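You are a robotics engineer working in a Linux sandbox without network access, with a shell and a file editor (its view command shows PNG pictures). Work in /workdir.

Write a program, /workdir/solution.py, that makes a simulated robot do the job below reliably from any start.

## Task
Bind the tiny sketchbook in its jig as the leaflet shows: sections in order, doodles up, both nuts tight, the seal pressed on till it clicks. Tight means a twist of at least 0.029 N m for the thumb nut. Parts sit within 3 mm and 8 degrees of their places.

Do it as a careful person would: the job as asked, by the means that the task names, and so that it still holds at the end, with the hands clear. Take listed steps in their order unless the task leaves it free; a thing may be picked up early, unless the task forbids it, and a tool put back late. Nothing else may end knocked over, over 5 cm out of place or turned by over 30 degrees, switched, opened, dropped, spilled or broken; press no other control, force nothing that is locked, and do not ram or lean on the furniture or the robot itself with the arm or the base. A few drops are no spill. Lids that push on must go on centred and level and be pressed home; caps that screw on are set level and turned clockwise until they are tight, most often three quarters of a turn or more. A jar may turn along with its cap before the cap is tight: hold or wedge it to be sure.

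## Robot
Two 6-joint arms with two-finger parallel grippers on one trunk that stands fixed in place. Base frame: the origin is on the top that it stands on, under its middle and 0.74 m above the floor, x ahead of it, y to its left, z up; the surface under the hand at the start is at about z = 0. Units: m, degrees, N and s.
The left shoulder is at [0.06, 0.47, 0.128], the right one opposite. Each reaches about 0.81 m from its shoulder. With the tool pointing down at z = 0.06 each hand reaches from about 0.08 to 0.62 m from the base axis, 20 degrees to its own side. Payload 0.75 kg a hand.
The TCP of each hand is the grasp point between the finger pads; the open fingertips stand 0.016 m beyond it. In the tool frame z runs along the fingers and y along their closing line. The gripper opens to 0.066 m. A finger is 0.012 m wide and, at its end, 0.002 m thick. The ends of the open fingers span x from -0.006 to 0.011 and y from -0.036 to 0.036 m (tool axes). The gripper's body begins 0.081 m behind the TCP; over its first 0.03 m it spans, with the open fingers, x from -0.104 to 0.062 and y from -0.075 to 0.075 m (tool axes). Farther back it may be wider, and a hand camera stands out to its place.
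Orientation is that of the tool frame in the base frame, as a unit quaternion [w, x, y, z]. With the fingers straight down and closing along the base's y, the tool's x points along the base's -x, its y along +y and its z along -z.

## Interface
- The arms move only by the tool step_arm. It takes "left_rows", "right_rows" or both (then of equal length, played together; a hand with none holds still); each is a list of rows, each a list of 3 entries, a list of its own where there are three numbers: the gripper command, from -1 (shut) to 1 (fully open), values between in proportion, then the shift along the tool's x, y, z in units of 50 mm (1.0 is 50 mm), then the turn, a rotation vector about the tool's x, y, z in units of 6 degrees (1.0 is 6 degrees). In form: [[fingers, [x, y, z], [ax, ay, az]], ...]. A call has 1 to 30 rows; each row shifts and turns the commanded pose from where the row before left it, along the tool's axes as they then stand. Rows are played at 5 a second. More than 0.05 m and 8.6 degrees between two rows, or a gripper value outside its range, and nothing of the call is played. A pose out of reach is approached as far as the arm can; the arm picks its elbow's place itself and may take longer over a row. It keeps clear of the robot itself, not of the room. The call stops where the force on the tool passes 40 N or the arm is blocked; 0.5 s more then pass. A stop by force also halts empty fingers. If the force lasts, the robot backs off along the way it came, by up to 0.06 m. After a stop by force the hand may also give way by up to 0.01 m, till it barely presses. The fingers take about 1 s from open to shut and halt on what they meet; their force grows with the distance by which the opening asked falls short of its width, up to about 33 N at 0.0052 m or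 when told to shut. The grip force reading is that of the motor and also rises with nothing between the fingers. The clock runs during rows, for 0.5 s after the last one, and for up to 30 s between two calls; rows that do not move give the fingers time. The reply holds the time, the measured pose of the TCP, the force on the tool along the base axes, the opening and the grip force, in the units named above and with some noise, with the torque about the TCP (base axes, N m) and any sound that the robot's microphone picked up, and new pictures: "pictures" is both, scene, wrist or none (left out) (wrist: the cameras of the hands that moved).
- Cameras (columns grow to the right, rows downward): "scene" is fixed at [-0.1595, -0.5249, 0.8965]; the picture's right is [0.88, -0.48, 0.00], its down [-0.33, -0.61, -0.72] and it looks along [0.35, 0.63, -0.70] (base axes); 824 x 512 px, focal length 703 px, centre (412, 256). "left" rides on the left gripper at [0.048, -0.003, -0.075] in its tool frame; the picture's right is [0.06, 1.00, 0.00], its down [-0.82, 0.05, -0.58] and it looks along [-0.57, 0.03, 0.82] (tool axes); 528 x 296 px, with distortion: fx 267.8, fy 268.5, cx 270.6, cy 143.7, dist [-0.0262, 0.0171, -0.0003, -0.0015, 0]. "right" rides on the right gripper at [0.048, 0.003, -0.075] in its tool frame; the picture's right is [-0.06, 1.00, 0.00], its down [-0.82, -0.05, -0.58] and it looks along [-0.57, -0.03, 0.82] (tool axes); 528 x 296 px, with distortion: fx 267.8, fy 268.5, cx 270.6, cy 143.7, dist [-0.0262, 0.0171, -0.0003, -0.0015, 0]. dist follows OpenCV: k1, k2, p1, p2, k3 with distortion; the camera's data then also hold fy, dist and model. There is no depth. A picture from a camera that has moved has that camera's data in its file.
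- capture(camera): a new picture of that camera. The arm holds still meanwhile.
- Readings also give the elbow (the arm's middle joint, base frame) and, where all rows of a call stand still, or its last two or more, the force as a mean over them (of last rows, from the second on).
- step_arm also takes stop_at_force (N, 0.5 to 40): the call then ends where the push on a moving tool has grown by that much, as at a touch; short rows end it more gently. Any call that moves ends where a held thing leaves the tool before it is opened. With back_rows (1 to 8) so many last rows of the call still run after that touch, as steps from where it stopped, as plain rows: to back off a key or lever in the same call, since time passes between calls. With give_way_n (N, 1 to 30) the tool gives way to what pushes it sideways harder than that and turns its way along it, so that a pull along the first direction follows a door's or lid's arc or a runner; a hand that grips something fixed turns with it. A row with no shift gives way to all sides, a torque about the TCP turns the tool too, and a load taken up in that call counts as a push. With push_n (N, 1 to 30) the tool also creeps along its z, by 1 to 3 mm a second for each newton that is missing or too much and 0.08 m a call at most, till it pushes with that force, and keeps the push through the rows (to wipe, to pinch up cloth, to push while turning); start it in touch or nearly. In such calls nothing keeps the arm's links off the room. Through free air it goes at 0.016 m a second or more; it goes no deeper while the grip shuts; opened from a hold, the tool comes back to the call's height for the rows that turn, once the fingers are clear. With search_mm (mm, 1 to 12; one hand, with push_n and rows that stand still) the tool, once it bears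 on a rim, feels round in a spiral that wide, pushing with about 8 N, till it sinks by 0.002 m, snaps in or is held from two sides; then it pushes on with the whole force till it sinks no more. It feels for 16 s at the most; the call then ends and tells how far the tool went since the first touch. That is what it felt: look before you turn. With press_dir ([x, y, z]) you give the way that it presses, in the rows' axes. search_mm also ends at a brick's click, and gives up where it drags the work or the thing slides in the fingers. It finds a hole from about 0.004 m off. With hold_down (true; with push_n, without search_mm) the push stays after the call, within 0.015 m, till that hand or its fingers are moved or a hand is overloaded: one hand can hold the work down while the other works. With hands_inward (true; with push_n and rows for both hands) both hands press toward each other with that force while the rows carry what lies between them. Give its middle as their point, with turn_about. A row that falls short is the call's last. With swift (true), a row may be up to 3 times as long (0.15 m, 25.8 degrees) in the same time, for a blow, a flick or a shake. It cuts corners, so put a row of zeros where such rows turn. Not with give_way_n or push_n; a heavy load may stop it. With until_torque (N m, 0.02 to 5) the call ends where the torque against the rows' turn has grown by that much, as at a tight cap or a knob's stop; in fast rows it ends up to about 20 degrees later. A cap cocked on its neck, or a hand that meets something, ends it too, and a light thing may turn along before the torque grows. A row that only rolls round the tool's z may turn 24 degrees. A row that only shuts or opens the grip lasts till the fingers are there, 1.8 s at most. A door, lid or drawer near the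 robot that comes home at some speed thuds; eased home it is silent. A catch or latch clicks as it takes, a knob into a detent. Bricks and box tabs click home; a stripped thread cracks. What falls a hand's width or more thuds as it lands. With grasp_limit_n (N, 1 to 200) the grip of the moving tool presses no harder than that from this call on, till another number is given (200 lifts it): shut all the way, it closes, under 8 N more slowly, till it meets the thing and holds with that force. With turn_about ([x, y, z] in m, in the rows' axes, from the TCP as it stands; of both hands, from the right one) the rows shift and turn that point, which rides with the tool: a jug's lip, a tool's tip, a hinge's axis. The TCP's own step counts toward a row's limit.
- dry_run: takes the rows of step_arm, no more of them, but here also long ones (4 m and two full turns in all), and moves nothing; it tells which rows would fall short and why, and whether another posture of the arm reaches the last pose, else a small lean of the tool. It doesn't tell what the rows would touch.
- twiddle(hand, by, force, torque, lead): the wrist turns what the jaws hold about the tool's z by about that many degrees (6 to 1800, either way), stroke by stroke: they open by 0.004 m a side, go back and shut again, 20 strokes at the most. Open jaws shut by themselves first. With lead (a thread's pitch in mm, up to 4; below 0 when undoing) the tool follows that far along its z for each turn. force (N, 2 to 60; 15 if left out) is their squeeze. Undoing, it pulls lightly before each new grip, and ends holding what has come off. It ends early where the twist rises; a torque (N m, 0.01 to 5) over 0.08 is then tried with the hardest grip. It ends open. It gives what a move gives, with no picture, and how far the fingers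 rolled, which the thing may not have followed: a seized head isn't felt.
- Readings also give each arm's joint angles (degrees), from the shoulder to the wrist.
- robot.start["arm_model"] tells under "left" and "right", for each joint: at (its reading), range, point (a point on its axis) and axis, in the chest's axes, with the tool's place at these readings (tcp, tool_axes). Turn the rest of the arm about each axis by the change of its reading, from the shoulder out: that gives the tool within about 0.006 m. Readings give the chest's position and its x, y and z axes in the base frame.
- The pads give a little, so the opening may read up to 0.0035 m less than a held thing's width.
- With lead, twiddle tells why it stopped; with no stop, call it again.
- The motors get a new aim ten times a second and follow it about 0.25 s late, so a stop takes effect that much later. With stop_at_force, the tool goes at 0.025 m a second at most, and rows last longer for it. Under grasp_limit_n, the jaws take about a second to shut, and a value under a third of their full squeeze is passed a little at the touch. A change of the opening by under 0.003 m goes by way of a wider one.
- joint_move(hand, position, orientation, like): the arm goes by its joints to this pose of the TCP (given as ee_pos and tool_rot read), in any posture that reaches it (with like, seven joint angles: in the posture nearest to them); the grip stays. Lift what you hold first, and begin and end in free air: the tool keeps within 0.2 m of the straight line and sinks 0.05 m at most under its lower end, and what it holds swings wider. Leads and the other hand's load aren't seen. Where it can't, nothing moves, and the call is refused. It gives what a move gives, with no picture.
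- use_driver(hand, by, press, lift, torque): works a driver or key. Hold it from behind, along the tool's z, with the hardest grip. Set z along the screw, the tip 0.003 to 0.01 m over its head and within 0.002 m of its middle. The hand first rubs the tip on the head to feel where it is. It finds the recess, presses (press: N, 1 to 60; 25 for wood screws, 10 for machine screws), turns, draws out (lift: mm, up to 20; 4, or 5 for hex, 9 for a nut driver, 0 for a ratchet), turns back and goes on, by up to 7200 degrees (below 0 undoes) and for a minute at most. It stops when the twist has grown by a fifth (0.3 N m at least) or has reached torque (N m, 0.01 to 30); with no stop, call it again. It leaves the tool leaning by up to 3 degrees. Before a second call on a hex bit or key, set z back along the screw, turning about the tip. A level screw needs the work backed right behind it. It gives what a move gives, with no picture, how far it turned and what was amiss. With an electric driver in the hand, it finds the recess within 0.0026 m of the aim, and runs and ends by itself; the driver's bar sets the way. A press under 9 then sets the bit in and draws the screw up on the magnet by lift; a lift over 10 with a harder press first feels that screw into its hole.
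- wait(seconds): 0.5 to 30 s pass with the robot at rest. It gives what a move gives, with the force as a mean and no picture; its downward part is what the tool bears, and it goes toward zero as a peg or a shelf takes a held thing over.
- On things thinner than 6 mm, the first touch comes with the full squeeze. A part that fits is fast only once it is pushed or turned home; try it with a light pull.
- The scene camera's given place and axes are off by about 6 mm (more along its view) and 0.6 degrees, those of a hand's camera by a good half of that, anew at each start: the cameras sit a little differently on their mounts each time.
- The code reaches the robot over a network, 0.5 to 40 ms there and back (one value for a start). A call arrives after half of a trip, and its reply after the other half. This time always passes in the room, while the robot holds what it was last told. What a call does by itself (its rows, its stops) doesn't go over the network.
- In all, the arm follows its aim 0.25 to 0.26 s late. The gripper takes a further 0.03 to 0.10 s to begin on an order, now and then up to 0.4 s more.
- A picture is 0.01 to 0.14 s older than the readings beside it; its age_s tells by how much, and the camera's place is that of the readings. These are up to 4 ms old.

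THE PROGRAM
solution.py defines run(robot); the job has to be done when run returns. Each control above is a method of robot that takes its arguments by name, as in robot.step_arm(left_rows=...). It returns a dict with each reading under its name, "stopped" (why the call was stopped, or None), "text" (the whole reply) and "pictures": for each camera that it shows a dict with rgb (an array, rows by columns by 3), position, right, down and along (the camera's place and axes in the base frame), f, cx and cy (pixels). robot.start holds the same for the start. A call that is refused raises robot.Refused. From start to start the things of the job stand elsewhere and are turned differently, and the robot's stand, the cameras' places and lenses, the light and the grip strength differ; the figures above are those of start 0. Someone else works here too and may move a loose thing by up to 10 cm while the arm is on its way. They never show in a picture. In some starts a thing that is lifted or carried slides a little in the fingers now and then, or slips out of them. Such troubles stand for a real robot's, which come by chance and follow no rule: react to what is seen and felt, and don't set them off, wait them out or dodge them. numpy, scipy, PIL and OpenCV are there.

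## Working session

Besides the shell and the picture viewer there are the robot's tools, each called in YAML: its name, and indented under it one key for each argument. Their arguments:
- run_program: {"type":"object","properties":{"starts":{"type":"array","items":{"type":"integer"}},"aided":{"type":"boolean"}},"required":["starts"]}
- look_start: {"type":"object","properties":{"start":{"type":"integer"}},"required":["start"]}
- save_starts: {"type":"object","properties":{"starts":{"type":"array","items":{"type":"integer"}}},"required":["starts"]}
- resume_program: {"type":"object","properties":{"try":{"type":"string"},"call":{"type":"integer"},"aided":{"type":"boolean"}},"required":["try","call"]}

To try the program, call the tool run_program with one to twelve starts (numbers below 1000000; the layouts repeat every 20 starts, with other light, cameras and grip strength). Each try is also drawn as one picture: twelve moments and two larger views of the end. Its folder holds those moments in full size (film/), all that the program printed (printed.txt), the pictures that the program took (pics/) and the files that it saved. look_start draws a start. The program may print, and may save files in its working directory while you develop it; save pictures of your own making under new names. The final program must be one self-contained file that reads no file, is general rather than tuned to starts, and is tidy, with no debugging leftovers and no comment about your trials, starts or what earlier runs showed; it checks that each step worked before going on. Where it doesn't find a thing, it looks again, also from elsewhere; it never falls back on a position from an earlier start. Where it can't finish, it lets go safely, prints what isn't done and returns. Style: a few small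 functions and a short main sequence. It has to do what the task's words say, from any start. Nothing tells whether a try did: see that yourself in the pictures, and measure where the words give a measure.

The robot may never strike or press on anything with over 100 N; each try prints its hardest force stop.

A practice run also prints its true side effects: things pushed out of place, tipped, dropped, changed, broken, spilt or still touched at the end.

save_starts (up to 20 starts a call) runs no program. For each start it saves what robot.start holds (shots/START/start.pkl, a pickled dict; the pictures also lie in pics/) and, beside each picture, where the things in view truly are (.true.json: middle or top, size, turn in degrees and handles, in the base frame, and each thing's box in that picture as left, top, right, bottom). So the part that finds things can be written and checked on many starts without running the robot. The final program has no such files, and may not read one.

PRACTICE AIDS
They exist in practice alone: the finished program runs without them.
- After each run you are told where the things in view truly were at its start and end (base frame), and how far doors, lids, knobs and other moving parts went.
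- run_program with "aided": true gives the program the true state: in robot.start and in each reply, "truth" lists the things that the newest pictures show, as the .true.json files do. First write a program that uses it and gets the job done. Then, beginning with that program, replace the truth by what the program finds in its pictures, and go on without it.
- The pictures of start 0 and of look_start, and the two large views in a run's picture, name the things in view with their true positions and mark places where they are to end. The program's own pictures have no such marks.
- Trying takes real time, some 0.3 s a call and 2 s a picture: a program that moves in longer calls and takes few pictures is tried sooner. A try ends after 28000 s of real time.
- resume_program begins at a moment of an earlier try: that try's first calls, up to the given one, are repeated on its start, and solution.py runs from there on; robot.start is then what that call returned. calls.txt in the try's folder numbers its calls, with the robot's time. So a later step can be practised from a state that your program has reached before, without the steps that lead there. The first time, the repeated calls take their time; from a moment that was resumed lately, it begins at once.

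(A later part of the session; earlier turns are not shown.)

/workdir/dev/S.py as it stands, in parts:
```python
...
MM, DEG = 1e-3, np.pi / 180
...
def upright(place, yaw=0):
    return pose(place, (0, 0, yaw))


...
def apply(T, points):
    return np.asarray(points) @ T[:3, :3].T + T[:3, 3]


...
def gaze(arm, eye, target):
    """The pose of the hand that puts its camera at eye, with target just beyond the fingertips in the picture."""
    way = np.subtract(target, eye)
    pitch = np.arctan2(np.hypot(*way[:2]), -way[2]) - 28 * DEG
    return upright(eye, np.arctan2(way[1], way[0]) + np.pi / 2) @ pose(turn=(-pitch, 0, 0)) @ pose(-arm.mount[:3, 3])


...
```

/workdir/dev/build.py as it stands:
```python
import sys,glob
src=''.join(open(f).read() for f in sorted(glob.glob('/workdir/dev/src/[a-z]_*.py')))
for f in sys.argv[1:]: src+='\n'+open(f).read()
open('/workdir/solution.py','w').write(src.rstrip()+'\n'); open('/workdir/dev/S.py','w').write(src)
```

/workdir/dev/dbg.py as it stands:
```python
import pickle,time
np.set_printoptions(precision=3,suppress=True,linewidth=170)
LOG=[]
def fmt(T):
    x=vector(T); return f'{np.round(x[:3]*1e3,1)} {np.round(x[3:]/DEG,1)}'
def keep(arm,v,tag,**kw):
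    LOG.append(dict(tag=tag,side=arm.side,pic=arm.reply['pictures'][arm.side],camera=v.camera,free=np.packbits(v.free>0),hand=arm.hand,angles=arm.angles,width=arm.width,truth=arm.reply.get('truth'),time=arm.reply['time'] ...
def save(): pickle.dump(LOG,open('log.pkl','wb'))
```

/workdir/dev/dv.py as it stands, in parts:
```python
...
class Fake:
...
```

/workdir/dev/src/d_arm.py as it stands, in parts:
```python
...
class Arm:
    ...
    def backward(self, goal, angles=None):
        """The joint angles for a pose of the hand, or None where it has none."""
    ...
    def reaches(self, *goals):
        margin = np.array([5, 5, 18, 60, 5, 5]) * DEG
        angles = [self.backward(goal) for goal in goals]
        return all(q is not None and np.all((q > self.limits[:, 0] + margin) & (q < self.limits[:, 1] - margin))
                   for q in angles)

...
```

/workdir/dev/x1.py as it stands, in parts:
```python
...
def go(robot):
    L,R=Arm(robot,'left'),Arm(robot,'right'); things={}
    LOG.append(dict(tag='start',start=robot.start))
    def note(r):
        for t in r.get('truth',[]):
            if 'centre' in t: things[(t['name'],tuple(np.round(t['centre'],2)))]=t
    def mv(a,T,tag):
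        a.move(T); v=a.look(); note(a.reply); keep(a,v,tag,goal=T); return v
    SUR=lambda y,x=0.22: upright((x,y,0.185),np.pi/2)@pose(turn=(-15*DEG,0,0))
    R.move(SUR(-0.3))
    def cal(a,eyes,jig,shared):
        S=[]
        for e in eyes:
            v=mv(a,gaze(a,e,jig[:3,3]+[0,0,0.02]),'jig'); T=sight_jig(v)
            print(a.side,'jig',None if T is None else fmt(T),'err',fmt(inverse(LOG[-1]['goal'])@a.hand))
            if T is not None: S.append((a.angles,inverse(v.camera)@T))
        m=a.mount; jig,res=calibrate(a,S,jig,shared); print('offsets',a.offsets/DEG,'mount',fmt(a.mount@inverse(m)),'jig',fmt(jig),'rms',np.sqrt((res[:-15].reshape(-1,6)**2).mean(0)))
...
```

View /workdir/tmp/a.png

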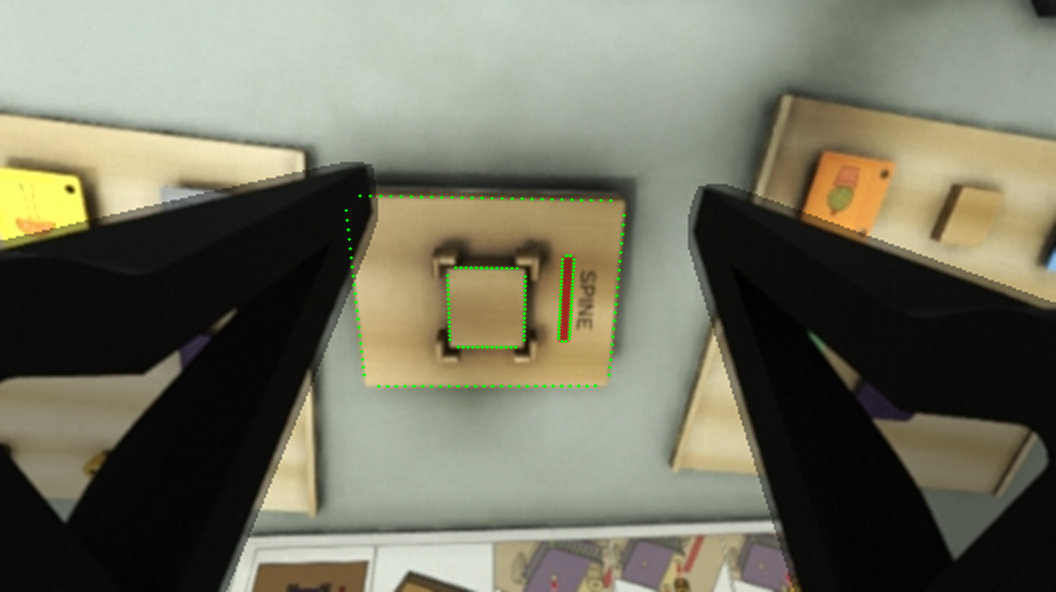

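```bash
cd /workdir/dev; sed -i 's/pose(turn=(-15\*DEG,0,0))/pose(turn=(15*DEG,0,0))/' x1.py; python build.py dbg.py x1.py; cat > t5.py <<'E'
from dv import *
st=pickle.load(open('../shots/0/start.pkl','rb')); L,R=Arm(Fake(st),'left'),Arm(Fake(st),'right')
for j in((.31,.1),(.31,.2),(.26,.2)):
    jig=upright((*j,0))
    for a,eyes in((L,apply(jig,[(-0.02,-0.07,0.18),(-0.09,0,0.2),(-0.07,0.1,0.17),(0.06,0.04,0.21),(0,0.075,0.17)])),(R,[(0.36,-0.1,0.28),(0.3,-0.02,0.24),(0.15,0.0,0.24),(0.2,-0.06,0.31)])):
        for e in eyes:
            T=gaze(a,e,jig[:3,3]+[0,0,.02]); q=a.backward(T); print(a.side,np.round(T[:3,3],3),a.reaches(T),None if q is None else np.round(q/DEG))
for s in range(20):
    st=pickle.load(open(f'../shots/{s}/start.pkl','rb')); print(s,st['left_ee_pos'],st['right_ee_pos'],end=';')
E
python t5.py
```

```text
left [0.296 0.067 0.09 ] True [ 58.  22.  83.   3.  73. 132.]
left [0.26  0.105 0.112] True [61. 14. 91.  1. 76. 60.]
left [0.278 0.155 0.093] True [ 55.   1. 113.  -0.  55.   0.]
left [0.347 0.119 0.118] True [ 54.  20.  82.  -7.  79. -91.]
left [0.315 0.135 0.082] True [ 53.  17.  93.  -1.  72. -37.]
right [ 0.346 -0.033  0.197] True [ 54.  30.  50.   8.  93. -50.]
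right [0.307 0.033 0.146] False [ 64.  54.  16.   0. 110. -21.]
right [0.212 0.036 0.159] True [77. 28. 61. -9. 82. 45.]
right [ 0.237 -0.011  0.221] True [70. 24. 55. -1. 96. 14.]
left [0.296 0.167 0.09 ] True [ 50.   7. 105.   3.  66. 123.]
left [0.26  0.205 0.112] True [ 52.  -1. 111.   1.  71.  52.]
left [0.278 0.255 0.093] True [ 43. -12. 128.   3.  54. -13.]
left [0.347 0.219 0.118] True [ 45.   6. 102.  -8.  72. -99.]
left [0.315 0.235 0.082] True [ 43.   4. 111.  -1.  66. -46.]
right [ 0.349 -0.017  0.211] True [ 51.  26.  57.  16.  83. -48.]
right [0.306 0.058 0.165] True [ 62.  37.  46.   7.  82. -25.]
right [0.204 0.063 0.171] True [ 79.  25.  65. -10.  71.  29.]
right [0.233 0.01  0.234] True [71. 19. 62. -1. 83.  4.]
left [0.246 0.167 0.09 ] True [ 57.   2. 111.   3.  64. 130.]
left [0.21  0.205 0.112] True [ 60.  -6. 117.   1.  70.  59.]
left [0.228 0.255 0.093] True [ 52. -19. 134.   1.  54.  -4.]
left [0.297 0.219 0.118] True [ 51.  -0. 109.  -8.  71. -93.]
left [0.265 0.235 0.082] True [ 50.  -2. 119.  -1.  65. -40.]
right [ 0.336 -0.019  0.213] True [ 51.  25.  57.  19.  85. -57.]
right [0.289 0.058 0.166] True [ 63.  36.  47.  11.  83. -38.]
right [0.191 0.068 0.166] True [78. 27. 62. -5. 73. 18.]
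right [0.22  0.012 0.232] True [71. 20. 60.  1. 85. -6.]
0 [0.3101, 0.4849, 0.2754] [0.3958, -0.4695, 0.2032];1 [0.3754, 0.3506, 0.278] [0.3954, -0.4692, 0.2032];2 [0.2701, 0.4048, 0.3271] [0.3956, -0.4707, 0.2034];3 [0.2792, 0.4317, 0.3244] [0.3954, -0.4699, 0.2033];4 [0.2935, 0.3356, 0.319] [0.3954, -0.4698, 0.2033];5 [0.2845, 0.3072, 0.3377] [0.3956, -0.4708, 0.2029];6 [0.403, 0.3504, 0.2665] [0.3508, -0.0396, 0.218];7 [0.2855, 0.384, 0.3154] [0.3954, -0.4693, 0.2034];8 [0.2543, 0.3756, 0.3318] [0.3952, -0.4711, 0.2031];9 [0.329, 0.3589, 0.287] [0.3955, -0.4708, 0.2029];10 [0.2696, 0.32, 0.3367] [0.2884, 0.0069, 0.2176];11 [0.2947, 0.1955, 0.2775] [0.346, -0.0657, 0.2175];12 [0.3307, 0.2564, 0.2768] [0.2856, -0.0413, 0.2383];13 [0.2985, 0.2934, 0.3453] [0.289, -0.0031, 0.2178];14 [0.301, 0.4187, 0.2975] [0.395, -0.4696, 0.2033];15 [0.2837, 0.3824, 0.3424] [0.3955, -0.4707, 0.2032];16 [0.2897, 0.302, 0.3166] [0.3956, -0.4696, 0.2035];17 [0.3868, 0.3289, 0.2397] [0.2884, -0.0133, 0.2176];18 [0.283, 0.4211, 0.2954] [0.2889, 0.0024, 0.2176];19 [0.363, 0.434, 0.2585] [0.3953, -0.4693, 0.2035];
```

```bash
cd /workdir/dev; sed -i 's/(0.3,-0.02,0.24)/(0.28,-0.06,0.22)/' x1.py; python build.py dbg.py x1.py
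```

```text
(no output)
```

run_program:
  starts: [0,19,12]
  aided: true

```text
start 0: the program crashed; ended at 6 s after 3 calls; force stops 0; side effects: none; picture: runs/008_start0/film.png
truly, at the start (base frame, m): back cover middle [0.174, 0.239, 0.013], turned -176.0 degrees; page section middle [0.355, 0.429, 0.016], turned -86.0 degrees; page section middle [0.247, -0.146, 0.016], turned -95.0 degrees; page section middle [0.266, 0.501, 0.016], turned -86.0 degrees; page section middle [0.253, -0.068, 0.016], turned -95.0 degrees; page section middle [0.361, 0.351, 0.016], turned -86.0 degrees; page section middle [0.277, 0.345, 0.016], turned -86.0 degrees; page section middle [0.259, 0.01, 0.016], turned -95.0 degrees; front cover middle [0.343, 0.003, 0.018], turned -95.0 degrees; spine strip middle [0.331, -0.152, 0.017], turned -95.0 degrees; thumb nut middle [0.413, -0.021, 0.017], turned -95.0 degrees; thumb nut middle [0.409, -0.08, 0.017], turned -95.0 degrees; round seal middle [0.404, -0.14, 0.016], turned -95.0 degrees; yellow t-shirt middle [0.311, -0.379, 0.037], its own corners (two of the hem, then the upper outer ends) [[0.23, -0.334, 0.002], [0.398, -0.31, 0.012], [0.376, -0.364, 0.001], [0.276, -0.38, 0.001]], the middle of its top edge [0.398, -0.439, 0.006], 19% lying open; binding parts board middle [0.345, 0.428, 0.008], turned -86.0 degrees; binding jig middle [0.31, 0.2, 0.02], turned -90.0 degrees
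truly, at the end (base frame, m): back cover middle [0.174, 0.239, 0.013], turned -176.0 degrees; page section middle [0.355, 0.429, 0.016], turned -86.0 degrees; page section middle [0.247, -0.146, 0.016], turned -95.0 degrees; page section middle [0.266, 0.501, 0.016], turned -86.0 degrees; page section middle [0.253, -0.068, 0.016], turned -95.0 degrees; page section middle [0.361, 0.351, 0.016], turned -86.0 degrees; page section middle [0.277, 0.345, 0.016], turned -86.0 degrees; page section middle [0.259, 0.01, 0.016], turned -95.0 degrees; front cover middle [0.343, 0.003, 0.018], turned -95.0 degrees; spine strip middle [0.331, -0.152, 0.017], turned -95.0 degrees; thumb nut middle [0.413, -0.021, 0.017], turned -95.0 degrees; thumb nut middle [0.409, -0.08, 0.017], turned -95.0 degrees; yellow t-shirt middle [0.311, -0.379, 0.037], its own corners (two of the hem, then the upper outer ends) [[0.23, -0.334, 0.002], [0.398, -0.31, 0.012], [0.376, -0.364, 0.001], [0.276, -0.38, 0.001]], the middle of its top edge [0.398, -0.439, 0.006], 19% lying open; binding jig middle [0.31, 0.2, 0.02], turned -90.0 degrees; binding parts board middle [0.327, -0.074, 0.008], turned -95.0 degrees; binding parts board middle [0.345, 0.428, 0.008], turned -86.0 degrees
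Traceback (most recent call last):
  File "solution.py", line 370, in run
    try: go(robot)
         ~~^^^^^^^
  File "solution.py", line 390, in go
    jig=sight_jig(mv(L,SUR(0.16),'first'))
                  ~~^^^^^^^^^^^^^^^^^^^^^
  File "solution.py", line 379, in mv
    a.move(T); v=a.look(); note(a.reply); keep(a,v,tag,goal=T); return v
                 ~~~~~~^^
  File "solution.py", line 305, in look
    self.read(self.robot.capture(camera=self.side))
    ~~~~~~~~~^^^^^^^^^^^^^^^^^^^^^^^^^^^^^^^^^^^^^^
  File "solution.py", line 254, in read
    w, x, y, z = reply[self.side + "_tool_rot"]
                 ~~~~~^^^^^^^^^^^^^^^^^^^^^^^^^
KeyError: 'left_tool_rot'

start 19: the program crashed; ended at 6 s after 3 calls; force stops 0; side effects: none; picture: runs/008_start19/film.png
truly, at the start (base frame, m): back cover middle [0.214, 0.231, 0.013], turned 87.0 degrees; page section middle [0.361, 0.405, 0.016], turned -93.0 degrees; page section middle [0.27, -0.159, 0.016], turned -88.0 degrees; page section middle [0.281, 0.487, 0.016], turned -93.0 degrees; page section middle [0.268, -0.081, 0.016], turned -88.0 degrees; page section middle [0.357, 0.327, 0.016], turned -93.0 degrees; page section middle [0.273, 0.331, 0.016], turned -93.0 degrees; page section middle [0.266, -0.003, 0.016], turned -88.0 degrees; front cover middle [0.35, 0.0, 0.018], turned -88.0 degrees; spine strip middle [0.354, -0.156, 0.017], turned -88.0 degrees; thumb nut middle [0.422, -0.016, 0.017], turned -88.0 degrees; thumb nut middle [0.424, -0.076, 0.017], turned -88.0 degrees; round seal middle [0.426, -0.136, 0.016], turned -88.0 degrees; yellow t-shirt middle [0.311, -0.429, 0.037], its own corners (two of the hem, then the upper outer ends) [[0.23, -0.384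, 0.002], [0.398, -0.36, 0.012], [0.376, -0.414, 0.001], [0.276, -0.43, 0.001]], the middle of its top edge [0.398, -0.489, 0.006], 19% lying open; binding parts board middle [0.351, 0.405, 0.008], turned -93.0 degrees; binding jig middle [0.31, 0.15, 0.02], turned -90.0 degrees
truly, at the end (base frame, m): back cover middle [0.214, 0.231, 0.013], turned 87.0 degrees; page section middle [0.361, 0.405, 0.016], turned -93.0 degrees; page section middle [0.27, -0.159, 0.016], turned -88.0 degrees; page section middle [0.281, 0.487, 0.016], turned -93.0 degrees; page section middle [0.268, -0.081, 0.016], turned -88.0 degrees; page section middle [0.357, 0.327, 0.016], turned -93.0 degrees; page section middle [0.273, 0.331, 0.016], turned -93.0 degrees; page section middle [0.266, -0.003, 0.016], turned -88.0 degrees; front cover middle [0.35, 0.0, 0.018], turned -88.0 degrees; spine strip middle [0.354, -0.156, 0.017], turned -88.0 degrees; thumb nut middle [0.422, -0.016, 0.017], turned -88.0 degrees; thumb nut middle [0.424, -0.076, 0.017], turned -88.0 degrees; round seal middle [0.426, -0.136, 0.016], turned -88.0 degrees; binding jig middle [0.31, 0.15, 0.02], turned -90.0 degrees; yellow t-shirt middle [0.311, -0.429, 0.037], its own corners (two of the hem, then the upper outer ends) [[0.23, -0.384, 0.002], [0.398, -0.36, 0.012], [0.376, -0.414, 0.001], [0.276, -0.43, 0.001]], the middle of its top edge [0.398, -0.489, 0.006], 19% lying open; binding parts board middle [0.342, -0.079, 0.008], turned -88.0 degrees
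Traceback (most recent call last):
  File "solution.py", line 370, in run
    try: go(robot)
         ~~^^^^^^^
  File "solution.py", line 390, in go
    jig=sight_jig(mv(L,SUR(0.16),'first'))
                  ~~^^^^^^^^^^^^^^^^^^^^^
  File "solution.py", line 379, in mv
    a.move(T); v=a.look(); note(a.reply); keep(a,v,tag,goal=T); return v
                 ~~~~~~^^
  File "solution.py", line 305, in look
    self.read(self.robot.capture(camera=self.side))
    ~~~~~~~~~^^^^^^^^^^^^^^^^^^^^^^^^^^^^^^^^^^^^^^
  File "solution.py", line 254, in read
    w, x, y, z = reply[self.side + "_tool_rot"]
                 ~~~~~^^^^^^^^^^^^^^^^^^^^^^^^^
KeyError: 'left_tool_rot'

start 12: the program crashed; ended at 6 s after 3 calls; force stops 0; side effects: none; picture: runs/008_start12/film.png
truly, at the start (base frame, m): back cover middle [0.24, 0.279, 0.019], turned -171.0 degrees; page section middle [0.365, 0.352, 0.016], turned -85.0 degrees; page section middle [0.247, -0.241, 0.016], turned -90.0 degrees; page section middle [0.274, 0.422, 0.016], turned -85.0 degrees; page section middle [0.246, -0.163, 0.016], turned -90.0 degrees; page section middle [0.372, 0.274, 0.016], turned -85.0 degrees; page section middle [0.285, 0.266, 0.016], turned -83.0 degrees; page section middle [0.246, -0.085, 0.016], turned -90.0 degrees; front cover middle [0.33, -0.085, 0.018], turned -90.0 degrees; spine strip middle [0.331, -0.241, 0.017], turned -90.0 degrees; thumb nut middle [0.402, -0.103, 0.017], turned -90.0 degrees; thumb nut middle [0.402, -0.163, 0.017], turned -90.0 degrees; round seal middle [0.403, -0.223, 0.016], turned -90.0 degrees; binding parts board middle [0.32, -0.163, 0.008], turned -90.0 degrees; binding jig middle [0.31, 0.1, 0.02], turned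 -90.0 degrees; binding parts board middle [0.355, 0.351, 0.008], turned -85.0 degrees
truly, at the end (base frame, m): back cover middle [0.24, 0.279, 0.019], turned -171.0 degrees; page section middle [0.247, -0.241, 0.016], turned -90.0 degrees; page section middle [0.274, 0.422, 0.016], turned -85.0 degrees; page section middle [0.246, -0.163, 0.016], turned -90.0 degrees; page section middle [0.372, 0.274, 0.016], turned -85.0 degrees; page section middle [0.285, 0.266, 0.016], turned -83.0 degrees; page section middle [0.246, -0.085, 0.016], turned -90.0 degrees; front cover middle [0.33, -0.085, 0.018], turned -90.0 degrees; spine strip middle [0.331, -0.241, 0.017], turned -90.0 degrees; thumb nut middle [0.402, -0.103, 0.017], turned -90.0 degrees; thumb nut middle [0.402, -0.163, 0.017], turned -90.0 degrees; round seal middle [0.403, -0.223, 0.016], turned -90.0 degrees; binding jig middle [0.31, 0.1, 0.02], turned -90.0 degrees; yellow t-shirt middle [0.311, -0.479, 0.037], its own corners (two of the hem, then the upper outer ends) [[0.23, -0.434, 0.002], [0.398, -0.409, 0.012], [0.376, -0.464, 0.001], [0.276, -0.479, 0.001]], the middle of its top edge [0.398, -0.539, 0.006], 19% lying open; binding parts board middle [0.32, -0.163, 0.008], turned -90.0 degrees; binding parts board middle [0.355, 0.351, 0.008], turned -85.0 degrees
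Traceback (most recent call last):
  File "solution.py", line 370, in run
    try: go(robot)
         ~~^^^^^^^
  File "solution.py", line 390, in go
    jig=sight_jig(mv(L,SUR(0.16),'first'))
                  ~~^^^^^^^^^^^^^^^^^^^^^
  File "solution.py", line 379, in mv
    a.move(T); v=a.look(); note(a.reply); keep(a,v,tag,goal=T); return v
                 ~~~~~~^^
  File "solution.py", line 305, in look
    self.read(self.robot.capture(camera=self.side))
    ~~~~~~~~~^^^^^^^^^^^^^^^^^^^^^^^^^^^^^^^^^^^^^^
  File "solution.py", line 254, in read
    w, x, y, z = reply[self.side + "_tool_rot"]
                 ~~~~~^^^^^^^^^^^^^^^^^^^^^^^^^
KeyError: 'left_tool_rot'
```

```bash
cd /workdir/dev; sed -i 's/        self.read(self.robot.capture(camera=self.side))/        self.play([self.aim], pictures="wrist")/' src/d_arm.py; python build.py dbg.py x1.py
```

```text
(no output)
```

run_program:
  starts: [12]
  aided: true

```text
start 12: the program ran to its end; ended at 164 s after 97 calls; force stops 0; side effects: none; picture: runs/009_start12/film.png
truly, at the start (base frame, m): back cover middle [0.24, 0.279, 0.019], turned -171.0 degrees; page section middle [0.365, 0.352, 0.016], turned -85.0 degrees; page section middle [0.247, -0.241, 0.016], turned -90.0 degrees; page section middle [0.274, 0.422, 0.016], turned -85.0 degrees; page section middle [0.246, -0.163, 0.016], turned -90.0 degrees; page section middle [0.372, 0.274, 0.016], turned -85.0 degrees; page section middle [0.285, 0.266, 0.016], turned -83.0 degrees; page section middle [0.246, -0.085, 0.016], turned -90.0 degrees; front cover middle [0.33, -0.085, 0.018], turned -90.0 degrees; spine strip middle [0.331, -0.241, 0.017], turned -90.0 degrees; thumb nut middle [0.402, -0.103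, 0.017], turned -90.0 degrees; thumb nut middle [0.402, -0.163, 0.017], turned -90.0 degrees; round seal middle [0.403, -0.223, 0.016], turned -90.0 degrees; binding parts board middle [0.32, -0.163, 0.008], turned -90.0 degrees; binding jig middle [0.31, 0.1, 0.02], turned -90.0 degrees; binding parts board middle [0.355, 0.351, 0.008], turned -85.0 degrees
truly, at the end (base frame, m): back cover middle [0.24, 0.279, 0.019], turned -171.0 degrees; page section middle [0.365, 0.352, 0.016], turned -85.0 degrees; page section middle [0.247, -0.241, 0.016], turned -90.0 degrees; page section middle [0.274, 0.422, 0.016], turned -85.0 degrees; page section middle [0.246, -0.163, 0.016], turned -90.0 degrees; page section middle [0.372, 0.274, 0.016], turned -85.0 degrees; page section middle [0.285, 0.266, 0.016], turned -83.0 degrees; page section middle [0.246, -0.085, 0.016], turned -90.0 degrees; front cover middle [0.33, -0.085, 0.018], turned -90.0 degrees; spine strip middle [0.331, -0.241, 0.017], turned -90.0 degrees; thumb nut middle [0.402, -0.103, 0.017], turned -90.0 degrees; thumb nut middle [0.402, -0.163, 0.017], turned -90.0 degrees; round seal middle [0.403, -0.223, 0.016], turned -90.0 degrees; binding parts board middle [0.32, -0.163, 0.008], turned -90.0 degrees; binding parts board middle [0.355, 0.351, 0.008], turned -85.0 degrees; yellow t-shirt middle [0.311, -0.479, 0.037], its own corners (two of the hem, then the upper outer ends) [[0.23, -0.434, 0.002], [0.398, -0.409, 0.012], [0.376, -0.464, 0.001], [0.276, -0.479, 0.001]], the middle of its top edge [0.398, -0.539, 0.006], 19% lying open
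left jig [313.3 104.9   1.5] [ 1.1 -0.2 -2.4] err [-0.9  0.8  0.8] [-0.1  0.2  0. ]
left jig [312.9 102.8   0.2] [ 1.  -0.1 -2.2] err [ 2.3 -0.1 -0.1] [ 0.1 -0.5 -0.3]
left jig [310.6 101.7  -0.5] [ 1.  -0.2 -2.3] err [-0.1 -0.6  1.5] [-0.4  0.1  0.2]
left jig [309.3 106.    0.6] [ 1.3  0.2 -1.8] err [-0.4 -0.3 -0.4] [-0.2  0.4 -0.1]
left jig [309.8 103.2   0.3] [ 1.   0.1 -2.1] err [ 0.9  0.2 -1.2] [-0.1  0.   0.1]
offsets [ 0.114 -0.249  0.527  0.613 -1.213  1.43 ] mount [0.2 0.9 0.1] [ 0.1 -0.1  0.1] jig [309.9  99.1   0. ] [ 0.   0.  -0.6] rms [1.77  2.069 0.772 0.696 0.837 0.684]
back cover err [ 2.2 -0.7  0. ] [-0.1 -0.2  0. ]
page section err [-0.4 -1.3 -1.4] [-0.3  0.5  0.1]
page section err [ 0.8 -1.  -1. ] [0.  0.2 0.3]
page section err [-1.   0.6 -0.8] [0.2 0.2 0.2]
page section err [-0.3 -1.8 -0.3] [-0.  -0.   0.3]
right jig [320.8 105.2  -4.4] [-0.5 -3.3  0.2] err [ 0.3  1.5 -0.4] [ 0.5 -0.2 -0.1]
right jig [316.6 108.1   1.5] [ 0.1 -3.4  0.9] err [ 1.1  0.8 -3.1] [ 0.3  0.1 -0.1]
right jig [317.8 113.8  10.9] [ 0.8 -3.5  1.2] err [ 0.4  2.2 -1.3] [0.2 0.6 0.2]
right jig [323.1 110.4   6.9] [ 0.5 -3.2  0.3] err [ 0.1 -0.4  0.8] [-0.2 -0.1  0.1]
offsets [-1.564 -0.541  0.908  3.076  1.077  0.034] mount [0.1 0.6 0.1] [ 0.3  0.  -0. ] jig [309.9  99.1   0. ] [ 0.   0.  -0.6] rms [1.848 3.216 1.551 1.528 1.379 0.74 ]
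page section err [ 1.4 -0.6 -0.9] [-0.  -0.1  0.4]
page section err [ 0.1 -1.4  0.2] [-0.1 -0.2  0.2]
page section err [-0.8 -0.1  0.1] [0.1 0.1 0.1]
front cover err [ 0.9 -0.6 -1. ] [ 0.1 -0.2  0.1]
spine strip err [ 0.3 -0.2  0. ] [-0.4 -0.2 -0.3]
thumb nut err [ 0.3 -0.7 -1. ] [ 0.2 -0.2 -0.2]
thumb nut err [ 1.6 -0.9  1.9] [-0.4  0.  -0.3]
round seal err [ 0.6 -2.9  0.8] [-0.4 -0.  -0.1]
bias [ 0.175 -0.019 -0.201  0.031  0.179  0.416] [ 0.174 -0.183 -0.293 -0.046  0.207  0.264] time 164.3
```

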